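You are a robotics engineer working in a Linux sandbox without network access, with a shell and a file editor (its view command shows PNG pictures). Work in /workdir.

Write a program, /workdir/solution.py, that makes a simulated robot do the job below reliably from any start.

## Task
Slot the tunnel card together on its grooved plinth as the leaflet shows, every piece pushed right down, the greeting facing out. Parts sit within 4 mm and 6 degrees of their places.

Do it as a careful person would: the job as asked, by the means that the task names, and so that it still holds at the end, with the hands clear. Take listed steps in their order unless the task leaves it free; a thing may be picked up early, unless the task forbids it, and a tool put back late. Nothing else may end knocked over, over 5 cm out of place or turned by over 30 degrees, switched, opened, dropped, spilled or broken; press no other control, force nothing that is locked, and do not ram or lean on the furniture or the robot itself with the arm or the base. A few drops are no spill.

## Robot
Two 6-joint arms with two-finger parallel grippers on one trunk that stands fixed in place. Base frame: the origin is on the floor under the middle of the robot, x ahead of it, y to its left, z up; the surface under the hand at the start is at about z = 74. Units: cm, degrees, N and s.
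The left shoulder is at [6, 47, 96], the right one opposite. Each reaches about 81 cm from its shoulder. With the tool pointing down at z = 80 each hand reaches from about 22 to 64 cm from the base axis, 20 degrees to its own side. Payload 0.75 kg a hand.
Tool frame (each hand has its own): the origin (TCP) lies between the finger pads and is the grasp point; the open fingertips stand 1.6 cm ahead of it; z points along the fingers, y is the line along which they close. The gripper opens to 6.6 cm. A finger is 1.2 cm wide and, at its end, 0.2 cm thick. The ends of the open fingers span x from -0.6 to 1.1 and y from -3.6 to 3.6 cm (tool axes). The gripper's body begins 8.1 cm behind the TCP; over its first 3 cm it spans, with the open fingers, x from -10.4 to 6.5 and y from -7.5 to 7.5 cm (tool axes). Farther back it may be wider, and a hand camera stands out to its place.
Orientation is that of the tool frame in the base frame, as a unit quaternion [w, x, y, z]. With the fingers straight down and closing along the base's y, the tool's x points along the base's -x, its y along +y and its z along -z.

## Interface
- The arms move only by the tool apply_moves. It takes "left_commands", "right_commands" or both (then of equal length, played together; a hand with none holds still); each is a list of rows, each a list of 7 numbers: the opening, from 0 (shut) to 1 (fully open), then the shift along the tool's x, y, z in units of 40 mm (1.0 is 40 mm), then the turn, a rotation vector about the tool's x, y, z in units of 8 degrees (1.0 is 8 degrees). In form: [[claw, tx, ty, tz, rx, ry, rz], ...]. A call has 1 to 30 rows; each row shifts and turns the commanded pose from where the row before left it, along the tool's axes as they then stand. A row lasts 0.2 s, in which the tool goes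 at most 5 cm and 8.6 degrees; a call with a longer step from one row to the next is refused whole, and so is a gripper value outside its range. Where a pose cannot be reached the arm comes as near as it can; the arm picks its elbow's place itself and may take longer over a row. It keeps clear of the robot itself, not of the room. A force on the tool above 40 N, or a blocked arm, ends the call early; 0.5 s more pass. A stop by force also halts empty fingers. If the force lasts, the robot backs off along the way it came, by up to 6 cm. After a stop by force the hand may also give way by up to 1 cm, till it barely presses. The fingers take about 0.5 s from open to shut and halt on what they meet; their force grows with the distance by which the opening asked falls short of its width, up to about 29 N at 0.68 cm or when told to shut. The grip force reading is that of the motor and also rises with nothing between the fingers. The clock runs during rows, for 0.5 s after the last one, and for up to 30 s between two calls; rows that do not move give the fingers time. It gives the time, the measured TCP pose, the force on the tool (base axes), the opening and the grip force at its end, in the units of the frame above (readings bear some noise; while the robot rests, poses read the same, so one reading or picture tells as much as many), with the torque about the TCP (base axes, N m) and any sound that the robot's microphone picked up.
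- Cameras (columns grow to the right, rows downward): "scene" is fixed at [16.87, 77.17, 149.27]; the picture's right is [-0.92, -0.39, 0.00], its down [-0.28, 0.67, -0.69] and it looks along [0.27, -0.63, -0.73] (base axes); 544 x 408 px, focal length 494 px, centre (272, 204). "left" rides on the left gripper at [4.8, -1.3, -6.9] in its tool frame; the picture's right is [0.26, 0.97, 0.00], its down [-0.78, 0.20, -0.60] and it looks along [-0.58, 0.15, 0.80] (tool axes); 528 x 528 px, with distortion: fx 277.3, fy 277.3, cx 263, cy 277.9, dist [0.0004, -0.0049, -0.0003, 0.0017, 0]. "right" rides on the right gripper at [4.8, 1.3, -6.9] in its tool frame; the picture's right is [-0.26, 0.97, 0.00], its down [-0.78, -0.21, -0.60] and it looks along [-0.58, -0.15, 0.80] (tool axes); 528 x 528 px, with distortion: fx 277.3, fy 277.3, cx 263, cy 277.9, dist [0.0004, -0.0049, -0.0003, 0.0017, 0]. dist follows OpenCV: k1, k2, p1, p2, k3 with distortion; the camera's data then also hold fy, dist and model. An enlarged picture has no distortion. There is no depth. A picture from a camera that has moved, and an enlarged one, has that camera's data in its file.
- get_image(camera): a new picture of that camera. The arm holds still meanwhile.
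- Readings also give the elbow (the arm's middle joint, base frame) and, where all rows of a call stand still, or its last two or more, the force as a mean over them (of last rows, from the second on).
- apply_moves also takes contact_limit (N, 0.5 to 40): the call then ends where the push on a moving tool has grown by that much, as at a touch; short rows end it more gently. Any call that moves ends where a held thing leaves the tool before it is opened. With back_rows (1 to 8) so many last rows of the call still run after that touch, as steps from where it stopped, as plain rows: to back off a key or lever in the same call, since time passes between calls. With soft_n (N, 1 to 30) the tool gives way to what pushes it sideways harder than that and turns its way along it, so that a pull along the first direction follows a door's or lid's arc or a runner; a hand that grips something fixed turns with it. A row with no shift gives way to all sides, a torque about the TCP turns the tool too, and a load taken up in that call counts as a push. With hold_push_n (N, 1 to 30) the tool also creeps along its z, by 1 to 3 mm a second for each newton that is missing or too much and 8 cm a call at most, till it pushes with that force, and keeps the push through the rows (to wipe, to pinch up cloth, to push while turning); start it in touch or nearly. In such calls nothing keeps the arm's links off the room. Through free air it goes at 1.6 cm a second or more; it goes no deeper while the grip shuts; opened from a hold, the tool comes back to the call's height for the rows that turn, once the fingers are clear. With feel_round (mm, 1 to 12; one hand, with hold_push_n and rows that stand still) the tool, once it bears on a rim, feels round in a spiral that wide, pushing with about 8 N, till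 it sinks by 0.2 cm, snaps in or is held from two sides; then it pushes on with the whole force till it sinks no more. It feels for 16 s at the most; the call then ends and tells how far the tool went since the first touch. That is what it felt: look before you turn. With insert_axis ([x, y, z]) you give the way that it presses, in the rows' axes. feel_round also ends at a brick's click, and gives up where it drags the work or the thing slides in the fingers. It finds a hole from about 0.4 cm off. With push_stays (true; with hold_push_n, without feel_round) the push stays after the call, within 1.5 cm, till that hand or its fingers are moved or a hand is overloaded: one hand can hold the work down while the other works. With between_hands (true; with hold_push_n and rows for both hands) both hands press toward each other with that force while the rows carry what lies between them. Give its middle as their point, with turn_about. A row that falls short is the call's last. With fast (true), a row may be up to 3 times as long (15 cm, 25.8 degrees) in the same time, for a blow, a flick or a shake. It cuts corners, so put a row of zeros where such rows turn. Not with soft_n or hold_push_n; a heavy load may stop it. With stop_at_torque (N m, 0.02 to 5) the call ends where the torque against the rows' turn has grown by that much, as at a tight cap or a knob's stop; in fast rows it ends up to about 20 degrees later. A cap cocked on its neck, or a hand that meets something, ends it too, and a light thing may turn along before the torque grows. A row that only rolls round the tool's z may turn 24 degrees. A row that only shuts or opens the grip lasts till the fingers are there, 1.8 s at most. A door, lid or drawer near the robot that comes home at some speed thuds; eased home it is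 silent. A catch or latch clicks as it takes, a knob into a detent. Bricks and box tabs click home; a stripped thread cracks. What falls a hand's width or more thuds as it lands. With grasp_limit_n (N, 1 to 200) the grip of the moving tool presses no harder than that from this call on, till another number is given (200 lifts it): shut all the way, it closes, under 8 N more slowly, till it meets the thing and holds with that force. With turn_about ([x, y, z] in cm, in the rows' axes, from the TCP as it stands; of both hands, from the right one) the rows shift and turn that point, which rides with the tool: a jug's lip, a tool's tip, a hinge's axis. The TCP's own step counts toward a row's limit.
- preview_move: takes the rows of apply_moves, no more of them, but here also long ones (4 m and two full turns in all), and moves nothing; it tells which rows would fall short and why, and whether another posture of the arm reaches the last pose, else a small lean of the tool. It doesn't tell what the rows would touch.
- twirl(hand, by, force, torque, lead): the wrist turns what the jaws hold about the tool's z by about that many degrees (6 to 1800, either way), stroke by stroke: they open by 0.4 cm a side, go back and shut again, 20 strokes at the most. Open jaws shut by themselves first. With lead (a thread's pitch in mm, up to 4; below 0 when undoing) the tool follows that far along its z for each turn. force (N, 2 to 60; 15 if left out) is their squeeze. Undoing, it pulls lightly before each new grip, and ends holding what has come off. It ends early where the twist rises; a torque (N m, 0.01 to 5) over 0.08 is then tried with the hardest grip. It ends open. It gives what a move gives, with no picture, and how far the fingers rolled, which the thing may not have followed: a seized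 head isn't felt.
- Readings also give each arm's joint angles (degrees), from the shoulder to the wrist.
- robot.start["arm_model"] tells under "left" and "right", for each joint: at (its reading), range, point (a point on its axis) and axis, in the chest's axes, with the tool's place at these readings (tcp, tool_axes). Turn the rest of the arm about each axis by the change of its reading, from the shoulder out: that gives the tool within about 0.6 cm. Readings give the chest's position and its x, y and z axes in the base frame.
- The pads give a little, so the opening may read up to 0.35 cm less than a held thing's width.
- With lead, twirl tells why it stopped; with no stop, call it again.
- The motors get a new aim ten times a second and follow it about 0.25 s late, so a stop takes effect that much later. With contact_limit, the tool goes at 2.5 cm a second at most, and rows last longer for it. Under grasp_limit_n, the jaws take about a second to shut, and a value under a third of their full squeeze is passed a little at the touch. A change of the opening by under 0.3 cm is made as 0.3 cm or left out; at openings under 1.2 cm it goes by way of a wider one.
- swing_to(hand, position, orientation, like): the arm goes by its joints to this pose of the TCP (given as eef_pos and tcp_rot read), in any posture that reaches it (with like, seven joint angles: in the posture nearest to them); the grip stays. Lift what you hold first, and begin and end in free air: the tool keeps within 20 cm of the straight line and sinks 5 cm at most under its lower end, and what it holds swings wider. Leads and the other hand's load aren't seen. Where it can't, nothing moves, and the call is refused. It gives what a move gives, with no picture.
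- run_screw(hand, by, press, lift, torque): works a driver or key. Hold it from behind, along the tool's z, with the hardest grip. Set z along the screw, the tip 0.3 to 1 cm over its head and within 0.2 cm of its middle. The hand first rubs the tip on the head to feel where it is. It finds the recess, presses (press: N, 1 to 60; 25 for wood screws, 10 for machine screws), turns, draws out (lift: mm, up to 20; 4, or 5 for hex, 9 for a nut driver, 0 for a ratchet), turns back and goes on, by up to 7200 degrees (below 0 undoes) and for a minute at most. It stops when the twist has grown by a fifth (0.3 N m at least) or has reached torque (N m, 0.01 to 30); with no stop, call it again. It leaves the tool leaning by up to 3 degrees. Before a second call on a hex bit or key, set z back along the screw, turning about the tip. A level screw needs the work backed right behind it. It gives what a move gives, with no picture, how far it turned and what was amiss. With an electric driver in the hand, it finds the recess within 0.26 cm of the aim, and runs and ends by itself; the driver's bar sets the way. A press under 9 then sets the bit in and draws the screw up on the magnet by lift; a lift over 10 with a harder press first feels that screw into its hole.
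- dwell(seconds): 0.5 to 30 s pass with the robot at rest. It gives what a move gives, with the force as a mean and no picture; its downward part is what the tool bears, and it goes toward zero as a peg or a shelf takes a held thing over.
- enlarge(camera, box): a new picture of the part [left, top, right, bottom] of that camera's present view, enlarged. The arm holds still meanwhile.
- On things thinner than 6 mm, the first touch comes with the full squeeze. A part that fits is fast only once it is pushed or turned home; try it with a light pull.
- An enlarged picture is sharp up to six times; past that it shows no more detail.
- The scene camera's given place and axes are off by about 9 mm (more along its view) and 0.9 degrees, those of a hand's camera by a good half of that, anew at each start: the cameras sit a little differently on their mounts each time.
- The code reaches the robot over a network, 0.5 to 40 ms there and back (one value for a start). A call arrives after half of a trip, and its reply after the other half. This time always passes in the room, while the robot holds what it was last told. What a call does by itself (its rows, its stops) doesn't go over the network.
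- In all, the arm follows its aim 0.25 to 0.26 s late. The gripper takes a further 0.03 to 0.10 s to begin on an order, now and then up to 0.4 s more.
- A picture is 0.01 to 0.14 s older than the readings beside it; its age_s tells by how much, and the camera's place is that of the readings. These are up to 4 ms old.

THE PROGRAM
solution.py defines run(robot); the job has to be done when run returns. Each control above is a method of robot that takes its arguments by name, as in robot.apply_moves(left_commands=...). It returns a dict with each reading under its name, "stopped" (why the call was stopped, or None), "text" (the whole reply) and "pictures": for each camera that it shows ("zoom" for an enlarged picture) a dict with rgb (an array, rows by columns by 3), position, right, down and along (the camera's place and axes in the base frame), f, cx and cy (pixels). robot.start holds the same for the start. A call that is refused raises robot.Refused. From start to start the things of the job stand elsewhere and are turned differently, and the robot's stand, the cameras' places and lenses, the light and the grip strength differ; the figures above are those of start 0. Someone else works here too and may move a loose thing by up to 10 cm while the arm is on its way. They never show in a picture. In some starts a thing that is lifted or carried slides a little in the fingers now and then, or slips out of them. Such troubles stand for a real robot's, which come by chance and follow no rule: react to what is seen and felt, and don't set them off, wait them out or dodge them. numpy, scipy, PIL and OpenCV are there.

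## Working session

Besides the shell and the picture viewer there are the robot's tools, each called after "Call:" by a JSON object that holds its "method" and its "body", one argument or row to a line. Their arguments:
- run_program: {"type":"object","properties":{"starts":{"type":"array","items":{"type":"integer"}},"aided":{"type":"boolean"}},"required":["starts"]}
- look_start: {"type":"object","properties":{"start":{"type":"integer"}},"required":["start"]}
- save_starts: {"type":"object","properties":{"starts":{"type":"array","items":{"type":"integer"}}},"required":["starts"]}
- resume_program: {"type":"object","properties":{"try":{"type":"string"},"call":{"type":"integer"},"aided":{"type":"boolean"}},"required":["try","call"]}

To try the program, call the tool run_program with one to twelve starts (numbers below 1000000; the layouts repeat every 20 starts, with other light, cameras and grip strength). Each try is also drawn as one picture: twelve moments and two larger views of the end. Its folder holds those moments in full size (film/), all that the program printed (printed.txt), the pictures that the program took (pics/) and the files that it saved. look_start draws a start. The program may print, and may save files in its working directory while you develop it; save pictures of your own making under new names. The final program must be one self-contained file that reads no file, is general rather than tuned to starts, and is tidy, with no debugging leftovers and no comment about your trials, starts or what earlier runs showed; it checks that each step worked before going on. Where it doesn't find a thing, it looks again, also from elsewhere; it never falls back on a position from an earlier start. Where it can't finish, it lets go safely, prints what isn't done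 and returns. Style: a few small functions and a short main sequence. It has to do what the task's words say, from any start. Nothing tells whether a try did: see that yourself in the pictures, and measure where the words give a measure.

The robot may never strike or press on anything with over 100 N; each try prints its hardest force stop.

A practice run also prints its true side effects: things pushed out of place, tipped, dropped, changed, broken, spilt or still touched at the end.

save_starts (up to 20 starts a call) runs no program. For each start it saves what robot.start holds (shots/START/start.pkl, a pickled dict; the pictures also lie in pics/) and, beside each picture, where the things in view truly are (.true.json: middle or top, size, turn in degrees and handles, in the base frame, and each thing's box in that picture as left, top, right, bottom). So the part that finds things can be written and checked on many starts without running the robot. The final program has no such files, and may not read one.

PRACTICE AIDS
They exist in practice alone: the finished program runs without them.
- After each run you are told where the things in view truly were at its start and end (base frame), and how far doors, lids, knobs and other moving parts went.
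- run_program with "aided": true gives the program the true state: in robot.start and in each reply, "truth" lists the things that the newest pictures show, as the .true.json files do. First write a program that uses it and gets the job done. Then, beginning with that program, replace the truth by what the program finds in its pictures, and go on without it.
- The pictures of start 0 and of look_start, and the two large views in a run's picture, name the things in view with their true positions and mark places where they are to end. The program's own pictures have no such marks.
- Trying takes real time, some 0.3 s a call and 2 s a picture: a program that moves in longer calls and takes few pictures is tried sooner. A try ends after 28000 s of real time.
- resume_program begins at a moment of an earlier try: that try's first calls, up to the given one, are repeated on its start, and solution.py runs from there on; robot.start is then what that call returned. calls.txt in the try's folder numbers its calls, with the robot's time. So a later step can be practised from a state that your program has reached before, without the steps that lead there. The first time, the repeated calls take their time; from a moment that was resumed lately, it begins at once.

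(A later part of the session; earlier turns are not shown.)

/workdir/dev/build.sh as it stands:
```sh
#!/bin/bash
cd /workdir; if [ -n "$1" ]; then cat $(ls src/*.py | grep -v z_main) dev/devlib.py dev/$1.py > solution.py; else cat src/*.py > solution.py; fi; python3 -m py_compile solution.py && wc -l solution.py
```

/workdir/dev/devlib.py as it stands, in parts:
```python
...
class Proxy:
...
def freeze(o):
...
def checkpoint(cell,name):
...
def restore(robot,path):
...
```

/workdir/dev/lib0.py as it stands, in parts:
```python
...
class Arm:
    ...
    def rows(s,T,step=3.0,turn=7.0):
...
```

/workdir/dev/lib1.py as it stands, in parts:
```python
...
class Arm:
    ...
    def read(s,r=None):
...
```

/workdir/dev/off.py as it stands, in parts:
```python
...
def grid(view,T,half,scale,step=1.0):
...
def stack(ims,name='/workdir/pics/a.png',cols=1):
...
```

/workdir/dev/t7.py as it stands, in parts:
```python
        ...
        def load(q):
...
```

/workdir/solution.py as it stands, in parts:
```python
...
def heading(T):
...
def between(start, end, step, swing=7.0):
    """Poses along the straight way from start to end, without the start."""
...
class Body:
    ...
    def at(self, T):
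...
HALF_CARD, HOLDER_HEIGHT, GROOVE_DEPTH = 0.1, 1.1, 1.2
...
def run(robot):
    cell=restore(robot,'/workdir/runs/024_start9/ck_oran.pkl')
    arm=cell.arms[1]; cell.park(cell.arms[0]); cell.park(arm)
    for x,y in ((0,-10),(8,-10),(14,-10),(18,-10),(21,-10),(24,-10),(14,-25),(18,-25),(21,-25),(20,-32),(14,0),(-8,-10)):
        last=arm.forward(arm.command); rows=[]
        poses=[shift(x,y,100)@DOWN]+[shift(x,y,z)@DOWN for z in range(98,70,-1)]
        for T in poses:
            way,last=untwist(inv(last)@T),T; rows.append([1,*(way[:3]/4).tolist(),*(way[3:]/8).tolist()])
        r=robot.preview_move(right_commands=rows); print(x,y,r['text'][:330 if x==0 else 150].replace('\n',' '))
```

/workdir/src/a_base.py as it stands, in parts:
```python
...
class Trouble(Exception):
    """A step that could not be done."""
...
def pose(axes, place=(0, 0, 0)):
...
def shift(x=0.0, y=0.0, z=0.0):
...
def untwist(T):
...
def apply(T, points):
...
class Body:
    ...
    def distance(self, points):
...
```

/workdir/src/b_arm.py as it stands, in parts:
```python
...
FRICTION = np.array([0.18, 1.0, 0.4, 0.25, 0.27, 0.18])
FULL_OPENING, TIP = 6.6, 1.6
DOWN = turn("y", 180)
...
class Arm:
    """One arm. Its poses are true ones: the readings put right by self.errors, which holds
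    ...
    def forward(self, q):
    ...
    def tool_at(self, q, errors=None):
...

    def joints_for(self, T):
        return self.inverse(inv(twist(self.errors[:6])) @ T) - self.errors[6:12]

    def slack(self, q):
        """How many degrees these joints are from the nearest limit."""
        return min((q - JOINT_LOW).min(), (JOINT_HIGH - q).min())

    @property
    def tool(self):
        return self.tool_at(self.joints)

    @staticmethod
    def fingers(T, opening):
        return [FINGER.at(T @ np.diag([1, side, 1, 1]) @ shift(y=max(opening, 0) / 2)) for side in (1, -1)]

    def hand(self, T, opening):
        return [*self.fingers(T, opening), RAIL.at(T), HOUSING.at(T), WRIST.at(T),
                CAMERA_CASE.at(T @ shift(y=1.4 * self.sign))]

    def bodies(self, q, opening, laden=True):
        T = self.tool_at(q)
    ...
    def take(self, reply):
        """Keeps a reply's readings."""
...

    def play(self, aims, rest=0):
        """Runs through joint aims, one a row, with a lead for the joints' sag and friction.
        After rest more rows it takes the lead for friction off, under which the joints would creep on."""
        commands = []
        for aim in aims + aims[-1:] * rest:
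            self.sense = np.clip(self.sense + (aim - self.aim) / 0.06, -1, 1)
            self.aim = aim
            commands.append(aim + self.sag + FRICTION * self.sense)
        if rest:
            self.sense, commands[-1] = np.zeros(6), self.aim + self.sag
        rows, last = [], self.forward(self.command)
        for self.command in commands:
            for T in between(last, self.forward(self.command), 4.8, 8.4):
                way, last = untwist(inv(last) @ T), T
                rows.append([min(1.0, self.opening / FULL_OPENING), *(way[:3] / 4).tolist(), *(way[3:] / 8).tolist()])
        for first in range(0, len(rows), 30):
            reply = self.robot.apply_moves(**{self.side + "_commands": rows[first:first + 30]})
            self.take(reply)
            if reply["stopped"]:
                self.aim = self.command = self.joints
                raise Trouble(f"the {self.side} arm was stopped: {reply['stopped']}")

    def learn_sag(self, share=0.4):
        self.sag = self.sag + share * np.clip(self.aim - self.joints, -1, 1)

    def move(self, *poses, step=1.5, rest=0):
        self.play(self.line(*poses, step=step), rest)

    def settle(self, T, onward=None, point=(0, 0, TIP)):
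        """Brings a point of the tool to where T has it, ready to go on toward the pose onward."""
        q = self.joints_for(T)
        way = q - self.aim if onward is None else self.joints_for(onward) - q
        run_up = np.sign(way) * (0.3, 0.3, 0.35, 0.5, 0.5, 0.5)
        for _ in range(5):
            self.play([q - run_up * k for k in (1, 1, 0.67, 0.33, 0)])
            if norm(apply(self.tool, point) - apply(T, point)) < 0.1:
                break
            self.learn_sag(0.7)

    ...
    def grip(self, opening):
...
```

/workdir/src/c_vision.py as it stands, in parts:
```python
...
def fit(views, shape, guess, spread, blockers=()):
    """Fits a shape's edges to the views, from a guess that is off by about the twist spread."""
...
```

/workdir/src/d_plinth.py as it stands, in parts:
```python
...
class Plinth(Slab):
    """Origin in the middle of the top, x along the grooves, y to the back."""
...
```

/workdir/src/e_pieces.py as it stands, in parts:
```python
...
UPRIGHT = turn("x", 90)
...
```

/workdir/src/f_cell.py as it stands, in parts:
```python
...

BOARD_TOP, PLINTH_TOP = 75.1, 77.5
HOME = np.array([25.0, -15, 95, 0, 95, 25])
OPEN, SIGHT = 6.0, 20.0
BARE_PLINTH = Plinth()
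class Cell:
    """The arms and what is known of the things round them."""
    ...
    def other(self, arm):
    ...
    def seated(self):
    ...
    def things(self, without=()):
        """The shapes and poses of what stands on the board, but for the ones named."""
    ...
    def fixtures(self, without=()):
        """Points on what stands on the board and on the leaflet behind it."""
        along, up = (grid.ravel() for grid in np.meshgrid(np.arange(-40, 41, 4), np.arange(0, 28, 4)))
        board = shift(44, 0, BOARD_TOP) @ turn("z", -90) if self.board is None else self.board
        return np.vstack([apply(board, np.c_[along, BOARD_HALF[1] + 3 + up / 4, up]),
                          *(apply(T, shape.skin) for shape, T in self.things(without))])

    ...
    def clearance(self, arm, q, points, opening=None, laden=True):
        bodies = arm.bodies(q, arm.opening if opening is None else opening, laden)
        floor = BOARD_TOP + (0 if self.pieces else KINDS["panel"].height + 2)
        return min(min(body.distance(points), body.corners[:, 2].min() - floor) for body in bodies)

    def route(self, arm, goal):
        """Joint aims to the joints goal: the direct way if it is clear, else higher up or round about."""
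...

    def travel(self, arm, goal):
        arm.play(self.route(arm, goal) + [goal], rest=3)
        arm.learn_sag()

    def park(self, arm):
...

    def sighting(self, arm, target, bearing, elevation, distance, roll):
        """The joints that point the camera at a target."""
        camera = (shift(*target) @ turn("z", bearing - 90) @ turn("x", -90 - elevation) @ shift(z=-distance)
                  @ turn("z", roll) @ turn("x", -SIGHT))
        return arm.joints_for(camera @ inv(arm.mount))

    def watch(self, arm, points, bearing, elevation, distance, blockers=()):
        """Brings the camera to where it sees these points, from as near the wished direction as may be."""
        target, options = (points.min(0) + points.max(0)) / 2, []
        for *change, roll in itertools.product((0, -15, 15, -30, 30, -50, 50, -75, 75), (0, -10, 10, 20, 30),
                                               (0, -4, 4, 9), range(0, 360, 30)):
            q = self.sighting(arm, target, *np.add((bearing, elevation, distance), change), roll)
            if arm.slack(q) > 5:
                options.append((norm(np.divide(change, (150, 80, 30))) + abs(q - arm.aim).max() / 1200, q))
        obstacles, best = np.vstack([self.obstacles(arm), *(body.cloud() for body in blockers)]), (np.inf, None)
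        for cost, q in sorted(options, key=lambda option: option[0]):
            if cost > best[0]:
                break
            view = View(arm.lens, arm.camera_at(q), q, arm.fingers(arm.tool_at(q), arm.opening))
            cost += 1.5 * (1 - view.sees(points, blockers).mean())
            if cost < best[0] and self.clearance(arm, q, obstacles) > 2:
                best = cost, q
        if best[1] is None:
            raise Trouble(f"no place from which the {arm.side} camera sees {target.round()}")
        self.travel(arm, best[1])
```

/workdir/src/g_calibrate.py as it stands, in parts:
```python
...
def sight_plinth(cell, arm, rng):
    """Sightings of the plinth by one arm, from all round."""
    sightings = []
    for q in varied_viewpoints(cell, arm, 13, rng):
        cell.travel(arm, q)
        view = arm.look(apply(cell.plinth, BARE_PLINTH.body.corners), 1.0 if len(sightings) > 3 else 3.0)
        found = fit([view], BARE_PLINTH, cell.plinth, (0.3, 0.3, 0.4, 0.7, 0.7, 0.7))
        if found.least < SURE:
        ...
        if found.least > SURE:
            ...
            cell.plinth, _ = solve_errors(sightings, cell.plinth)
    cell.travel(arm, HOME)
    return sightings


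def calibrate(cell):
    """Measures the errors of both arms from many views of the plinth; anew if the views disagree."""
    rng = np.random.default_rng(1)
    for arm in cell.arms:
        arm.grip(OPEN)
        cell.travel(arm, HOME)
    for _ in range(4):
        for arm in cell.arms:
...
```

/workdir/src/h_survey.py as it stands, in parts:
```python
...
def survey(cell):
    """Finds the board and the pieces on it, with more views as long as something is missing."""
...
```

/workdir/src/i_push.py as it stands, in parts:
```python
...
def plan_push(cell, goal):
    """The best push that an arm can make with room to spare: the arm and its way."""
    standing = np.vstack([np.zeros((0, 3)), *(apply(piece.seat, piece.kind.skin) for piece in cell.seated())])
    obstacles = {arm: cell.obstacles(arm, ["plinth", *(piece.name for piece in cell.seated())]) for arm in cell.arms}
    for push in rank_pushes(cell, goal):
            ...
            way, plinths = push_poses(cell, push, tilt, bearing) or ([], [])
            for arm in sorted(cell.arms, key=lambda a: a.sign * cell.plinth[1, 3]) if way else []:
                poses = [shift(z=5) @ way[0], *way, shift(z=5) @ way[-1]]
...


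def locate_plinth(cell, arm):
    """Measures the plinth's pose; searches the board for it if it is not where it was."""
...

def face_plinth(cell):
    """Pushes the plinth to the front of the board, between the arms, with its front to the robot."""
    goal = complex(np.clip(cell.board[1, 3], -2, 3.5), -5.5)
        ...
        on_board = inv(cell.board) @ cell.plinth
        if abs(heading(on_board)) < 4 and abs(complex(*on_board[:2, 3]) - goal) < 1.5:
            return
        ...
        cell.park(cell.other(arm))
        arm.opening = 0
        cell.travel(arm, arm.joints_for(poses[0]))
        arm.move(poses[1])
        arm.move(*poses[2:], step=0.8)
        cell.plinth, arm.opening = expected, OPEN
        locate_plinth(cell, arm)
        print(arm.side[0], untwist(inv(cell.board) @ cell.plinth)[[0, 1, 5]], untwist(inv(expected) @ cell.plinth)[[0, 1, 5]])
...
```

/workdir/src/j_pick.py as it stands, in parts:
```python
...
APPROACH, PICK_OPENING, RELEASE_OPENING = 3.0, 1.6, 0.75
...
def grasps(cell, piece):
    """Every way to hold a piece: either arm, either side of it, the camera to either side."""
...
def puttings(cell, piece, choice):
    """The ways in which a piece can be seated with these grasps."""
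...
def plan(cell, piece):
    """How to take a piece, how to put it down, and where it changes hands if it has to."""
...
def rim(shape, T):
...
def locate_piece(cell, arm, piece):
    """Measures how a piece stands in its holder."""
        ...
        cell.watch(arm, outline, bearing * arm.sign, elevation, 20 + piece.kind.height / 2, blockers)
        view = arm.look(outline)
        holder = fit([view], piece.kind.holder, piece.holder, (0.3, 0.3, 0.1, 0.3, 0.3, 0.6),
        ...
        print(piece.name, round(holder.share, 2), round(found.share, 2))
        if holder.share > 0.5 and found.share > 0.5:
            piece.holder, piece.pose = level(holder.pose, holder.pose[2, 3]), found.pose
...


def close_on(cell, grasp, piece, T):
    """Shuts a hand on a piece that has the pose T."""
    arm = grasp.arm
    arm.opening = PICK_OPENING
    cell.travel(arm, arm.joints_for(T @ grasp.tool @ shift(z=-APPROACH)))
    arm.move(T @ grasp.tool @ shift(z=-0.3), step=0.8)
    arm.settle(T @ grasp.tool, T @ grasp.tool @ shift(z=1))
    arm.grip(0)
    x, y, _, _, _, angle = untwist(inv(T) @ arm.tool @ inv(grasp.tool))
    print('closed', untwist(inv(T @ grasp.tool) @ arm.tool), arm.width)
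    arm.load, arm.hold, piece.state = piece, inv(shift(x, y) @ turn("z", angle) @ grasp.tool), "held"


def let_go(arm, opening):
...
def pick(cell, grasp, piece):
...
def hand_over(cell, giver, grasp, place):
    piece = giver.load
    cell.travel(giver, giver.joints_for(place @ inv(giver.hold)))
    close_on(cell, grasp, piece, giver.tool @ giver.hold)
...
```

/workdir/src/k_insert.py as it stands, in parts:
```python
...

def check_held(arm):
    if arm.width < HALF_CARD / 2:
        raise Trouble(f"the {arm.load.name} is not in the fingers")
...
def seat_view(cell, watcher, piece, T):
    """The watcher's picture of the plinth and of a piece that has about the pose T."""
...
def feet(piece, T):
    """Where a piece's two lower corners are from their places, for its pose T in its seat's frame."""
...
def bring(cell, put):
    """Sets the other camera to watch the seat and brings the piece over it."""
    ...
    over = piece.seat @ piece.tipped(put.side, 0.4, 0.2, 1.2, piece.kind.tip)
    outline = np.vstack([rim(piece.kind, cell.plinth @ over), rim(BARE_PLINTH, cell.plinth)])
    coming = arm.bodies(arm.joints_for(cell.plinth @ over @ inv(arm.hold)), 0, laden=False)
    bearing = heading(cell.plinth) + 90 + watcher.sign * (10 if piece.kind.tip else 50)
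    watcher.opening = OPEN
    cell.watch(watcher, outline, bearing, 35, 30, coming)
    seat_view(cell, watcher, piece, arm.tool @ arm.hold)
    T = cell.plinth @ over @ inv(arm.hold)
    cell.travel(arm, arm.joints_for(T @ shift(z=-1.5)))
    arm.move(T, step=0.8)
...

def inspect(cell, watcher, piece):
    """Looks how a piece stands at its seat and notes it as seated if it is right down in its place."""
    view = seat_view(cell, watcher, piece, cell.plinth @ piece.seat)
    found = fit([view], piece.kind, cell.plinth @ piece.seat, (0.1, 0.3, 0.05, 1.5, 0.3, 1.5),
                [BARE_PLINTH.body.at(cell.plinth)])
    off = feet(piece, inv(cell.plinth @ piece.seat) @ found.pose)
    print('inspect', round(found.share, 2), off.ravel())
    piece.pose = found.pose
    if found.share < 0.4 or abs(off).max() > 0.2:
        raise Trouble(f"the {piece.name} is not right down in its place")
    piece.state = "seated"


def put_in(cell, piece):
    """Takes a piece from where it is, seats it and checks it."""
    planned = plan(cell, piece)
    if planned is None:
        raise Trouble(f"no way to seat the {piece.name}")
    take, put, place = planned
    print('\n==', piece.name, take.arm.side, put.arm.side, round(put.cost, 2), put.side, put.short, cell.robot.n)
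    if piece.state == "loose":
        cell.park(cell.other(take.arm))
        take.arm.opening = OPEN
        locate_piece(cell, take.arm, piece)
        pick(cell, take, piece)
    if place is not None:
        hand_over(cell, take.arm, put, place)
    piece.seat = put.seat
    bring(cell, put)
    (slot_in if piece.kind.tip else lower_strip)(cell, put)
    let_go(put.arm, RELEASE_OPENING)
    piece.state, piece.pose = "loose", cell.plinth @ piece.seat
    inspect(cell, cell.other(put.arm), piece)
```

Call:
{"method": "resume_program", "body": {
  "try": "024_start9",
  "call": 400
}}

```text
start 9: the program ran to its end; ended at 826 s after 15 calls; force stops 0; side effects: none; picture: runs/026_start9/film.png
truly, at the start (base frame, cm): grooved plinth middle [38.0, 2.9, 76.3], turned -90.0 degrees; yellow back panel middle [47.0, 34.8, 80.7], turned -90.0 degrees; purple frame middle [37.3, -28.9, 80.7], turned -90.0 degrees; green frame middle [27.7, 34.7, 80.7], turned -90.0 degrees; pink frame middle [46.8, -28.8, 80.7], turned -90.0 degrees; white frame middle [37.2, 34.7, 80.7], turned -90.0 degrees; slotted strip middle [42.0, 19.7, 76.8], turned -90.0 degrees; slotted strip middle [32.5, 19.7, 76.8], turned -90.0 degrees; orange card butterfly middle [28.1, -26.1, 78.1], turned -90.0 degrees; blue card butterfly middle [28.0, -14.1, 78.1], turned -90.0 degrees; greeting plaque middle [40.0, -13.9, 76.9], turned -90.0 degrees; grey project board middle [37.0, 2.9, 75.1], turned -90.0 degrees; tunnel card leaflet middle [65.1, 3.2, 87.3], turned -85.0 degrees
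truly, at the end (base frame, cm): grooved plinth middle [31.4, 0.7, 76.3], turned -92.0 degrees; yellow back panel middle [37.2, 0.5, 81.9], turned -93.0 degrees; purple frame middle [35.2, 0.6, 81.9], turned -93.0 degrees; green frame middle [33.2, 0.7, 81.9], turned -93.0 degrees; pink frame middle [31.2, 0.7, 81.9], turned -92.0 degrees; white frame middle [29.2, 0.8, 81.9], turned -92.0 degrees; slotted strip middle [33.0, -4.5, 87.3], turned -2.0 degrees; slotted strip middle [33.5, 5.8, 87.3], turned -2.0 degrees; orange card butterfly middle [27.5, 6.2, 79.3], turned -93.0 degrees; blue card butterfly middle [28.0, -14.1, 78.1], turned -90.0 degrees; greeting plaque middle [40.0, -13.9, 76.9], turned -90.0 degrees
0 -10 right hand would fall short: row 16, 17, 18, 19, 20, 21, 22, 23, 24, 25, 26, 27, 28, 29 (row 16: the arm would meet the robot's body; short by 1.0 cm and 0.0 degrees; no clear posture reaches the last pose from here)
8 -10 right hand would fall short: row 16, 17, 18, 19, 20, 21, 22, 23, 24, 25, 26, 27, 28, 29 (row 16: the arm would meet the robot's body; short by 1.0 cm 
14 -10 right hand would fall short: row 16, 17, 18, 19, 20, 21, 22, 23, 24, 25, 26, 27, 28, 29 (row 16: the arm would meet the robot's body; short by 0.9 cm 
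18 -10 right hand would fall short: row 16, 17, 18, 19, 20, 21, 22, 23, 24, 25, 26, 27, 28, 29 (row 16: the arm would meet the robot's body; short by 0.8 cm 
21 -10 right hand would fall short: row 25, 26, 27, 28, 29 (row 25: the arm would meet the robot's body; short by 1.1 cm and 0.0 degrees; no clear posture re
24 -10 every row is in reach
14 -25 right hand would fall short: row 16, 17, 18, 19, 20, 21, 22, 23, 24, 25, 26, 27, 28, 29 (row 16: the arm would meet the robot's body; short by 1.1 cm 
18 -25 right hand would fall short: row 16, 17, 18, 19, 20, 21, 22, 23, 24, 25, 26, 27, 28, 29 (row 16: the arm would meet the robot's body; short by 0.9 cm 
21 -25 right hand would fall short: row 25, 26, 27, 28, 29 (row 25: the arm would meet the robot's body; short by 1.2 cm and 0.0 degrees; no clear posture re
20 -32 right hand would fall short: row 22, 23, 24, 25, 26, 27, 28, 29 (row 22: the arm would meet the robot's body; short by 0.7 cm and 0.0 degrees; no clea
14 0 right hand would fall short: row 16, 17, 18, 19, 20, 21, 22, 23, 24, 25, 26, 27, 28, 29 (row 16: the arm would meet the robot's body; short by 0.7 cm 
-8 -10 right hand would fall short: row 1, 2, 3, 4, 5, 6, 7, 8, 9, 10, 11, 12, 13, 14, 15, 16, 17, 18, 19, 20, 21, 22, 23, 24, 25, 26, 27, 28, 29 (row 1: the
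```

```bash
cd /workdir && python3 - <<'EOF'
s=open('src/f_cell.py').read()
s=s.replace("BOARD_TOP, PLINTH_TOP = 75.1, 77.5\n","BOARD_TOP, PLINTH_TOP = 75.1, 77.5\nSTAND_FRONT, STAND_TOP, TRUNK_FRONT = 17.5, 83.4, -7.0\n")
s=s.replace('''        """Points on what stands on the board and on the leaflet behind it."""''','''        """Points on what stands on the board, on the leaflet behind it and on the edge of the robot's stand."""''')
s=s.replace('''                          *(apply(T, shape.skin) for shape, T in self.things(without))])''','''                          np.linspace((STAND_FRONT, -50, STAND_TOP), (STAND_FRONT, 50, STAND_TOP), 50),
                          *(apply(T, shape.skin) for shape, T in self.things(without))])''')
s=s.replace('''        return min(min(body.distance(points), body.corners[:, 2].min() - floor) for body in bodies)
''','''        x, _, z = np.vstack([body.corners for body in bodies]).T
        return min(z.min() - floor, x.min() - TRUNK_FRONT, np.maximum(x - STAND_FRONT, z - STAND_TOP).min(),
                   *(body.distance(points) for body in bodies))
''')
open('src/f_cell.py','w').write(s)
s=open('src/b_arm.py').read()
old=s[s.index("        for first in range(0, len(rows), 30):"):s.index("    def learn_sag(")]
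new='''        for first in range(0, len(rows), 30):
            reply = self.robot.apply_moves(**{self.side + "_commands": rows[first:first + 30]})
            self.take(reply)
            if reply["stopped"] or f"{self.side} hand out" in reply["text"]:
                print(reply["text"][-400:])
                self.anchor()
                raise Trouble(f"the {self.side} arm was held up: {reply['stopped'] or 'out of reach'}")

    def anchor(self):
        """Makes the present pose the commanded one."""
        self.aim = self.command = self.joints
        self.sense = np.zeros(6)
        try:
            self.take(self.robot.swing_to(hand=self.side, position=self.reply[self.side + "_eef_pos"],
                                          orientation=self.reply[self.side + "_tcp_rot"],
                                          like=self.reply[self.side + "_joint angles"]))
        except self.robot.Refused:
            pass

'''
s=s.replace(old,new)
open('src/b_arm.py','w').write(s)
EOF
cat > dev/x8.py <<'EOF'
def run(robot):
    cell=restore(robot,'/workdir/runs/024_start9/ck_oran.pkl')
    old=Arm.look; k=[0]
    def look(s,*a):
        v=old(s,*a); k[0]+=1; pickle.dump(freeze(v),open(f'v{k[0]}.pkl','wb')); return v
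    Arm.look=look
    for p in cell.pieces[8:]:
        put_in(cell,p)
        checkpoint(cell,p.name[:4])
    for a in cell.arms: cell.park(a)
    a=cell.arms[1]
    try: a.move(shift(10,-10,80)@DOWN)
    except Trouble as e: print(e)
    cell.park(a); print(a.joints)
EOF
dev/build.sh x8
```

```text
1387 solution.py
```

Call:
{"method": "resume_program", "body": {
  "try": "024_start9",
  "call": 400
}}

```text
start 9: the program ran to its end; ended at 998 s after 108 calls; force stops 0; side effects: none; picture: runs/027_start9/film.png
truly, at the start (base frame, cm): grooved plinth middle [38.0, 2.9, 76.3], turned -90.0 degrees; yellow back panel middle [47.0, 34.8, 80.7], turned -90.0 degrees; purple frame middle [37.3, -28.9, 80.7], turned -90.0 degrees; green frame middle [27.7, 34.7, 80.7], turned -90.0 degrees; pink frame middle [46.8, -28.8, 80.7], turned -90.0 degrees; white frame middle [37.2, 34.7, 80.7], turned -90.0 degrees; slotted strip middle [42.0, 19.7, 76.8], turned -90.0 degrees; slotted strip middle [32.5, 19.7, 76.8], turned -90.0 degrees; orange card butterfly middle [28.1, -26.1, 78.1], turned -90.0 degrees; blue card butterfly middle [28.0, -14.1, 78.1], turned -90.0 degrees; greeting plaque middle [40.0, -13.9, 76.9], turned -90.0 degrees; grey project board middle [37.0, 2.9, 75.1], turned -90.0 degrees; tunnel card leaflet middle [65.1, 3.2, 87.3], turned -85.0 degrees
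truly, at the end (base frame, cm): grooved plinth middle [33.3, -0.3, 76.3], turned -85.0 degrees; yellow back panel middle [39.3, 0.3, 81.9], turned -85.0 degrees; purple frame middle [37.3, 0.2, 81.9], turned -85.0 degrees; green frame middle [35.3, 0.0, 81.9], turned -85.0 degrees; pink frame middle [33.3, -0.2, 81.9], turned -85.0 degrees; white frame middle [31.3, -0.4, 81.9], turned -85.0 degrees; slotted strip middle [36.0, -5.2, 87.3], turned 5.0 degrees; slotted strip middle [35.1, 5.1, 87.3], turned 5.0 degrees; orange card butterfly middle [28.6, 4.7, 79.3], turned -86.0 degrees; blue card butterfly middle [29.5, -5.9, 79.3], turned -85.0 degrees; greeting plaque middle [27.1, -0.8, 78.1], turned -85.0 degrees

== blue butterfly right right 0.17 1 0 400
blue butterfly 0.87 0.49
blue butterfly 0.88 0.51
closed [ 0.05  0.08  0.06 -0.16  0.1  -0.14] 0.11
P 0.81 P 0.79 C 0.59 0.31 [-0.16  0.03  0.08  0.25] at [-0.21  2.07 -0.09 -0.86 -0.26 -9.06]
sweep 0.05 -0.04 -0.26 -0.26
P 0.78 C 0.76 0.47 [-0.    0.03 -0.03 -0.39] at [  0.     0.99   0.05   0.43  -0.17 -10.65]
P 0.75 C 0.67 0.41 [-0.08  0.01 -0.01 -0.54] at [ 0.02  0.69  0.09  0.18 -0.11 -0.41]
P 0.75 inspect 0.55 [-0.05  0.02  0.   -0.05  0.01  0.  ]
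CHECKPOINT blue 440

== greeting plaque right right 0.68 1 0 440
greeting plaque 0.9 0.96
closed [-0.11  0.    0.15  0.17  0.04 -0.21] 0.1
P 0.53 P 0.54 C 0.82 0.59 [-0.06  0.02 -0.   -0.07] at [-0.33  2.64 -0.17 -0.1  -0.11 -4.96]
sweep -0.79 -0.04 -0.02 -0.07
P 0.58 C 0.74 0.41 [ 0.01 -0.    0.02  0.32] at [-0.37  2.53  0.15  2.02 -0.24 -4.83]
sweep -0.55 -0.04 -0.17 -0.6
P 0.57 C 0.77 0.32 [-0.06 -0.01 -0.01  0.25] at [-0.02  0.78  0.02  0.17 -0.23 -4.58]
P 0.52 C 0.84 0.56 [ 0.07  0.03  0.   -0.06] at [ 0.08  0.78  0.02 -0.11 -0.4   0.07]
P 0.45 inspect 0.99 [-0.03  0.1   0.01 -0.03  0.13  0.02]
CHECKPOINT gree 501
t_joint angles: [77.7, 9.4, 0.0, 121.1, -1.1, 49.0, 77.3]
right_elbow: [8.31, -36.51, 124.61]
right hand out of reach, approached as far as the arm can: row 27 (row 27: the arm would meet the robot's body; short by 1.5 cm and 0.0 degrees)
right joints allow a turn about the tool's z of: [90.0, -250.0]
chest position: [-0.0, 0.0, 96.0]
chest axes: [[1.0, 0.0, 0.0], [0.0, 1.0, 0.0], [0.0, 0.0, 1.0]]
the right arm was held up: out of reach
[ 24.52 -15.07  95.59   1.55  94.26  24.01]
```

```bash
cd /workdir && cat > dev/t13.py <<'EOF'
exec(open('/workdir/dev/off.py').read())
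R='runs/027_start9/'
for n in ('../024_start9/ck_oran','ck_blue','ck_gree'): print(n,untwist(restore(None,R+n+'.pkl').plinth))
cell=restore(None,R+'ck_blue.pkl'); T=cell.plinth; ims=[]
for k in range(3,24):
    try: v=load(R+f'v{k}.pkl')
    except: break
    if v.camera[1,3]>5 and v.camera[0,3]<22:
        F=fit([v],Plinth(range(7)),T,(1,1,.1,.2,.2,3)); T=F.pose; print(k,round(F.least,2),untwist(T)); 
    if k in (2,10,11,13,14,15,17,20,21): ims.append(cv2.resize(v.rgb.astype('uint8'),(350,350)))
stack(ims,cols=4)
EOF
python3 dev/t13.py
```

```text
../024_start9/ck_oran [ 31.6    0.63  77.52  -0.    -0.   -92.97]
ck_blue [ 31.46   0.42  77.53  -0.    -0.   -92.53]
ck_gree [ 31.34   0.25  77.53  -0.    -0.   -91.71]
3 0.27 [ 31.61   0.69  77.52   0.11  -0.13 -92.93]
5 0.21 [ 31.59   0.66  77.52   0.18  -0.25 -92.95]
7 0.21 [ 31.56   0.56  77.53   0.18  -0.31 -92.8 ]
9 0.18 [ 31.48   0.43  77.54   0.21  -0.36 -92.6 ]
10 0.23 [ 31.47   0.42  77.54   0.2   -0.37 -92.57]
12 0.27 [ 31.45   0.44  77.53   0.21  -0.4  -92.63]
14 0.26 [ 31.48   0.44  77.52   0.25  -0.4  -92.6 ]
16 0.34 [ 31.45   0.42  77.53   0.24  -0.39 -92.58]
18 0.25 [ 31.42   0.37  77.53   0.23  -0.39 -92.28]
20 0.22 [ 31.35   0.24  77.54   0.22  -0.41 -91.72]
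21 0.2 [ 31.35   0.25  77.54   0.19  -0.46 -91.77]
```

View /workdir/pics/a.png

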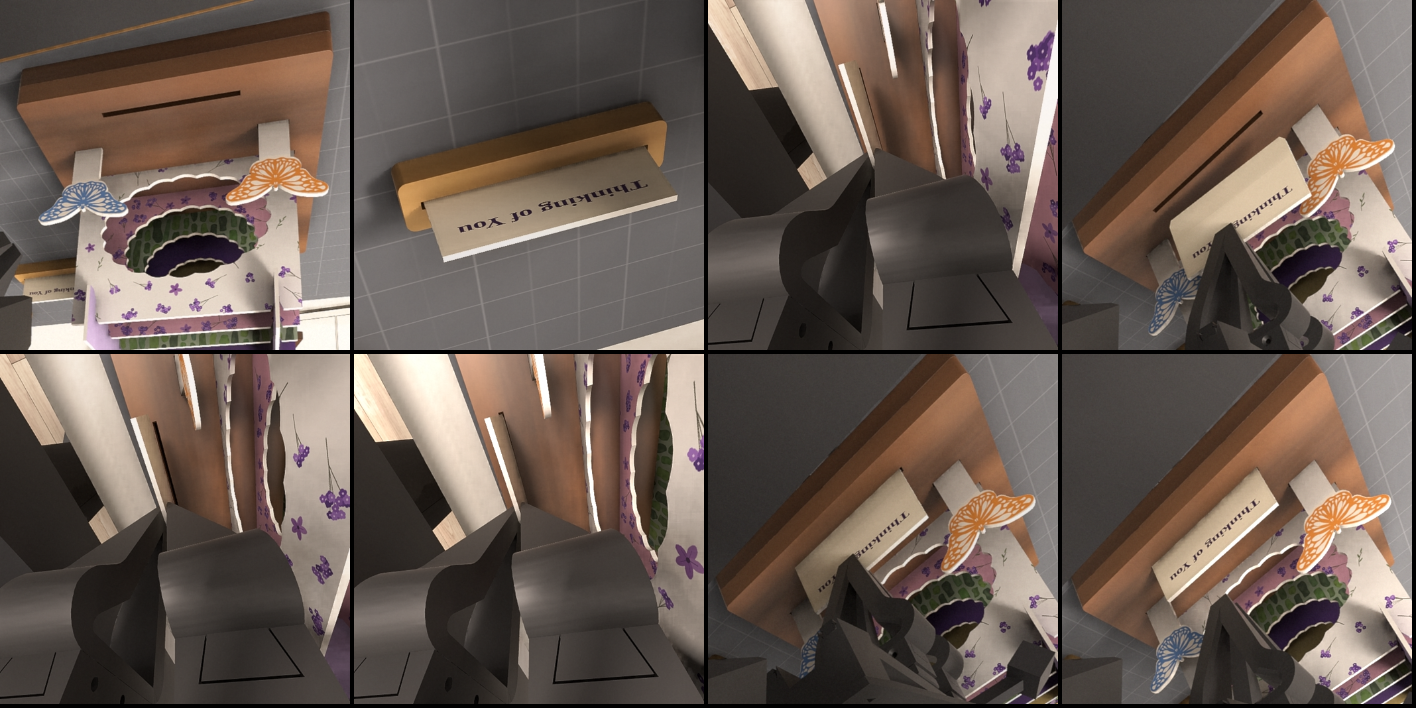

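```bash
cd /workdir && cat > dev/t13.py <<'EOF'
exec(open('/workdir/dev/off.py').read())
R='runs/027_start9/'
cell=restore(None,R+'ck_blue.pkl'); ims=[]
for k,p,T in ((2,cell.pieces[8],cell.pieces[8].holder@UPRIGHT),(10,cell.pieces[7],cell.plinth@cell.pieces[7].seat)):
    v=load(R+f'v{k}.pkl'); F=fit([v],p.kind,T,(.1,.05,.08,2,.5,.2)); print(F.share,untwist(inv(T)@F.pose),apply(inv(T),v.camera[:3,3]))
    im=grid(v,F.pose@shift(0,4.5,.1),(3,2),110,.5)
    for x,y in p.kind.outline: cv2.circle(im,(int((x+3)*110),int((6.5-y)*110)),2,(0,255,0),-1)
    ims.append(im)
stack(ims,cols=2)
EOF
python3 dev/t13.py
```

```text
0.49019607843137253 [-0.05  0.    0.07 -1.82  0.06 -0.18] [-4.73 21.87 12.94]
0.5524861878453039 [-0.01  0.    0.08 -0.42  0.07 -0.04] [ 0.94 22.45 18.99]
```

View /workdir/pics/a.png

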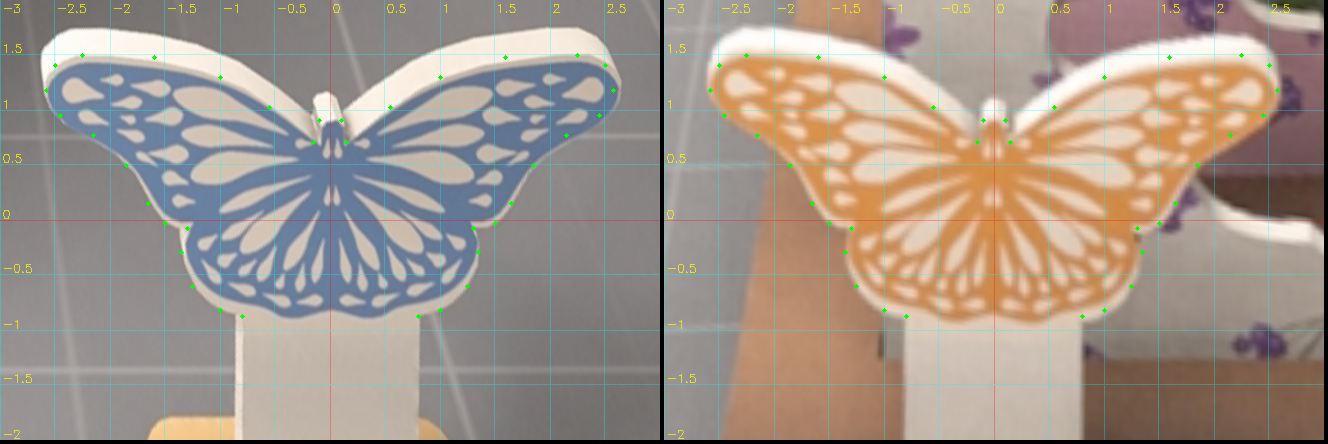

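```bash
cd /workdir && python3 - <<'EOF'
s=open('src/f_cell.py').read()
old=s[s.index("    def travel("):s.index("    def sighting(")]
new='''    def travel(self, arm, goal, opening):
        """Goes to the joints goal. Empty fingers close to the opening at the start, or open to it at the end."""
        opening = 0 if arm.load else opening
        arm.opening = min(arm.opening, opening)
        arm.play(self.route(arm, goal) + [goal], rest=3, opening=opening)
        arm.learn_sag()

    def park(self, arm):
        if abs(arm.aim - HOME).max() > 1:
            self.travel(arm, HOME, OPEN)

'''
s=s.replace(old,new)
s=s.replace("arm.fingers(arm.tool_at(q), arm.opening))","arm.fingers(arm.tool_at(q), OPEN))").replace("self.clearance(arm, q, obstacles) > 2","self.clearance(arm, q, obstacles, OPEN) > 2").replace("self.travel(arm, best[1])","self.travel(arm, best[1], OPEN)")
open('src/f_cell.py','w').write(s)

s=open('src/b_arm.py').read()
old=s[s.index("    def play("):s.index("        for first in range(0, len(rows), 30):")]
new='''    def play(self, aims, rest=0, opening=None):
        """Runs through joint aims, one a row, with a lead for the joints' sag and friction.
        Then it rests for some rows, in which the fingers go to the opening; the last of them takes
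        the lead for friction off, under which the joints would creep on."""
        rows, last = [], self.forward(self.command)
        for index, aim in enumerate(aims + aims[-1:] * rest):
            if index >= len(aims) and opening is not None:
                self.opening = opening
            self.sense = np.clip(self.sense + (aim - self.aim) / 0.06, -1, 1)
            if rest and index == len(aims) + rest - 1:
                self.sense = np.zeros(6)
            self.aim, self.command = aim, aim + self.sag + FRICTION * self.sense
            for T in between(last, self.forward(self.command), 4.8, 8.4):
                way, last = untwist(inv(last) @ T), T
                rows.append([min(1.0, self.opening / FULL_OPENING), *(way[:3] / 4).tolist(), *(way[3:] / 8).tolist()])
'''
s=s.replace(old,new)
s=s.replace("def settle(self, T, onward=None, point=(0, 0, TIP)):","def settle(self, T, onward, point=(0, 0, TIP), tolerance=0.1):").replace("""        way = q - self.aim if onward is None else self.joints_for(onward) - q
        run_up = np.sign(way) *""","""        run_up = np.sign(self.joints_for(onward) - q) *""").replace("apply(T, point)) < 0.1:","apply(T, point)) < tolerance:")
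s=s.replace('''    @staticmethod
    def fingers(''','''    @property
    def gripping(self):
        return self.opening == 0 and self.width > 0.05

    @staticmethod
    def fingers(''')
open('src/b_arm.py','w').write(s)

s=open('src/g_calibrate.py').read()
s=s.replace("        cell.travel(arm, q)\n","        cell.travel(arm, q, OPEN)\n").replace("    cell.travel(arm, HOME)\n    return sightings","    cell.park(arm)\n    return sightings").replace("        arm.grip(OPEN)\n        cell.travel(arm, HOME)\n","        cell.park(arm)\n")
open('src/g_calibrate.py','w').write(s)
s=open('src/h_survey.py').read()
s=s.replace("cell.travel(arm, HOME)","cell.park(arm)")
open('src/h_survey.py','w').write(s)

s=open('src/i_push.py').read()
s=s.replace("""for piece in cell.seated())]) for arm in cell.arms}""","""for piece in cell.seated())])
                 for arm in cell.arms if not arm.load}""").replace("for arm in sorted(cell.arms, key=lambda a: a.sign * cell.plinth[1, 3]) if way","for arm in sorted(obstacles, key=lambda a: a.sign * cell.plinth[1, 3]) if way")
s=s.replace("""def face_plinth(cell):
    \"\"\"Pushes the plinth to the front of the board, between the arms, with its front to the robot.\"\"\"""","""def face_plinth(cell, leeway=1.0):
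    \"\"\"Pushes the plinth to the front of the board, between the arms, with its front to the robot.\"\"\"""")
s=s.replace("< 4 and abs(complex(*on_board[:2, 3]) - goal) < 1.5:","< 4 * leeway and abs(complex(*on_board[:2, 3]) - goal) < 1.5 * leeway:")
s=s.replace("""        arm.opening = 0
        cell.travel(arm, arm.joints_for(poses[0]))
        arm.move(poses[1])
        arm.move(*poses[2:], step=0.8)
        cell.plinth, arm.opening = expected, OPEN
""","""        cell.travel(arm, arm.joints_for(poses[0]), 0)
        arm.move(poses[1])
        arm.settle(poses[1], poses[2], tolerance=0.3)
        arm.move(*poses[2:], step=0.8)
        cell.plinth, leeway = expected, 1.0
""")
open('src/i_push.py','w').write(s)

s=open('src/j_pick.py').read()
s=s.replace("""    arm.opening = PICK_OPENING
    cell.travel(arm, arm.joints_for(T @ grasp.tool @ shift(z=-APPROACH)))
""","""    cell.travel(arm, arm.joints_for(T @ grasp.tool @ shift(z=-APPROACH)), opening)
""").replace("def close_on(cell, grasp, piece, T):","def close_on(cell, grasp, piece, T, opening=PICK_OPENING):").replace("place @ inv(giver.hold)))","place @ inv(giver.hold)), 0)").replace("view = arm.look(outline)","view = arm.look(outline, 2.0)").replace("found.share > 0.5:","found.share > 0.4:")
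s=s.replace("""    x, y, _, _, _, angle = untwist(inv(T) @ arm.tool @ inv(grasp.tool))
    print('closed', untwist(inv(T @ grasp.tool) @ arm.tool), arm.width)
""","""    print('closed', untwist(inv(T @ grasp.tool) @ arm.tool)[:3], arm.width)
    if not arm.gripping:
        let_go(arm, opening)
        raise Trouble(f"the fingers missed the {piece.name}")
    x, y, _, _, _, angle = untwist(inv(T) @ arm.tool @ inv(grasp.tool))
""")
open('src/j_pick.py','w').write(s)

s=open('src/k_insert.py').read()
s=s.replace("    if arm.width < HALF_CARD / 2:","    if not arm.gripping:").replace("    watcher.opening = OPEN\n","").replace("T @ shift(z=-1.5)))","T @ shift(z=-1.5)), 0)")
s=s[:s.index("def inspect(")]
s+='''def inspect(cell, watcher, piece):
    """Measures a piece that stands at its seat; gives how far its lower corners are from their places."""
    view = seat_view(cell, watcher, piece, cell.plinth @ piece.seat)
    found = fit([view], piece.kind, cell.plinth @ piece.seat, (0.1, 0.3, 0.05, 1.5, 0.3, 1.5),
                [BARE_PLINTH.body.at(cell.plinth)])
    off = feet(piece, inv(cell.plinth @ piece.seat) @ found.pose)
    print('inspect', round(found.share, 2), off.ravel())
    if found.share < 0.4:
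        raise Trouble(f"the {piece.name} is not seen in its place")
    piece.pose = found.pose
    return off


def watch_seat(cell, watcher, piece, put):
    """Sets a camera to watch a piece's seat, out of the way of the hand that comes there."""
    outline = np.vstack([rim(piece.kind, cell.plinth @ piece.seat @ shift(y=1.5)), rim(BARE_PLINTH, cell.plinth)])
    coming = put.arm.bodies(put.arm.joints_for(cell.plinth @ piece.seat @ shift(y=1.5) @ put.tool), 0, laden=False)
    cell.watch(watcher, outline, heading(cell.plinth) + 90 + watcher.sign * (10 if piece.kind.tip else 50), 35, 30, coming)


def push_home(cell, piece):
    """Takes hold of a piece that stands too high in its place and pushes it down; gives the arm that watched."""
    puts = [put for put in puttings(cell, piece, grasps(cell, piece)) if put.seat is piece.seat and not put.short]
    if not puts:
        raise Trouble(f"no way to push the {piece.name} down")
    put = min(puts, key=lambda p: p.cost)
    cell.park(put.arm)
    watch_seat(cell, cell.other(put.arm), piece, put)
    close_on(cell, put, piece, piece.pose, 1.1)
    put.arm.move(cell.plinth @ piece.seat @ shift(y=-0.5) @ inv(put.arm.hold), step=0.2)
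    let_go(put.arm, RELEASE_OPENING)
    piece.state = "loose"
    return cell.other(put.arm)


def put_in(cell, piece):
    """Takes a piece from where it is, seats it and checks it."""
    planned = plan(cell, piece)
    if planned is None:
        raise Trouble(f"no way to seat the {piece.name}")
    take, put, place = planned
    print('\\n==', piece.name, take.arm.side, put.arm.side, round(put.cost, 2), put.side, put.short, cell.robot.n)
    if piece.state == "loose":
        cell.park(cell.other(take.arm))
        locate_piece(cell, take.arm, piece)
        pick(cell, take, piece)
    if place is not None:
        hand_over(cell, take.arm, put, place)
    piece.seat = put.seat
    bring(cell, put)
    (slot_in if piece.kind.tip else lower_strip)(cell, put)
    let_go(put.arm, RELEASE_OPENING)
    piece.state, piece.pose = "loose", cell.plinth @ piece.seat
    off = inspect(cell, cell.other(put.arm), piece)
    if off[:, 1].max() > SEATED:
        off = inspect(cell, push_home(cell, piece), piece)
    if abs(off).max() > SEATED:
        raise Trouble(f"the {piece.name} is not right down in its place")
    piece.state = "seated"
'''
s=s.replace("def check_held(arm):","SEATED = 0.22\n\n\ndef check_held(arm):")
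old=s[s.index("    outline = np.vstack([rim(piece.kind, cell.plinth @ over)"):s.index("    seat_view(cell, watcher, piece, arm.tool @ arm.hold)\n    T =")]
s=s.replace(old,"    watch_seat(cell, watcher, piece, put)\n")
open('src/k_insert.py','w').write(s)
EOF
cat > src/z_main.py <<'EOF'


# ---------------------------------------------------------------- the job

def recover(cell):
    """Gets the hands clear after a step has failed, and finds the plinth anew."""
    for arm in cell.arms:
        if arm.load and arm.gripping:
            arm.move(shift(z=3.5) @ arm.tool, step=0.6)
        elif arm.load:
            arm.load.state = "loose"
            let_go(arm, RELEASE_OPENING)
        cell.park(arm)
    locate_plinth(cell, next(arm for arm in cell.arms if not arm.load))
    face_plinth(cell, leeway=2.0)


def seat(cell, piece):
    for _ in range(4):
        try:
            return put_in(cell, piece)
        except Trouble as trouble:
            print(f"Trying again: {trouble}.")
            recover(cell)
    raise Trouble(f"the {piece.name} could not be seated")


def run(robot):
    cell = Cell(robot)
    try:
        calibrate(cell)
        survey(cell)
        face_plinth(cell)
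        for piece in cell.pieces:
            seat(cell, piece)
    except Trouble as trouble:
        print(f"Given up: {trouble}.")
    for arm in cell.arms:
        cell.park(arm)
EOF
cat > dev/full.py <<'EOF'
import traceback
_run=run; _seat=seat; _look=Arm.look; _Trouble=Trouble
def seat(cell,piece):
    checkpoint(cell,piece.name[:4]); _seat(cell,piece)
def look(s,*a):
    v=_look(s,*a); v.rgb=np.asarray(v.rgb,'uint8'); pickle.dump(freeze(v),open(f'v{s.robot.n}.pkl','wb')); return v
Arm.look=look
def run(robot):
    out=sys.stdout; log=open('log.txt','w'); sys.stdout=log
    try: _run(Proxy(robot))
    finally:
        sys.stdout=out; log.close(); t=open('log.txt').read().split('\n')
        print('\n'.join(l[l.find('Trying'):][:150] for l in t if 'Trying' in l)); print('\n'.join(l[l.find('Given'):] for l in t if 'Given' in l))
EOF
cat > dev/build.sh <<'EOF'
#!/bin/bash
cd /workdir; if [ -n "$1" ]; then cat src/*.py dev/devlib.py dev/$1.py > solution.py; else cat src/*.py > solution.py; fi; python3 -m py_compile solution.py && wc -l solution.py
EOF
dev/build.sh full
```

```text
1457 solution.py
```

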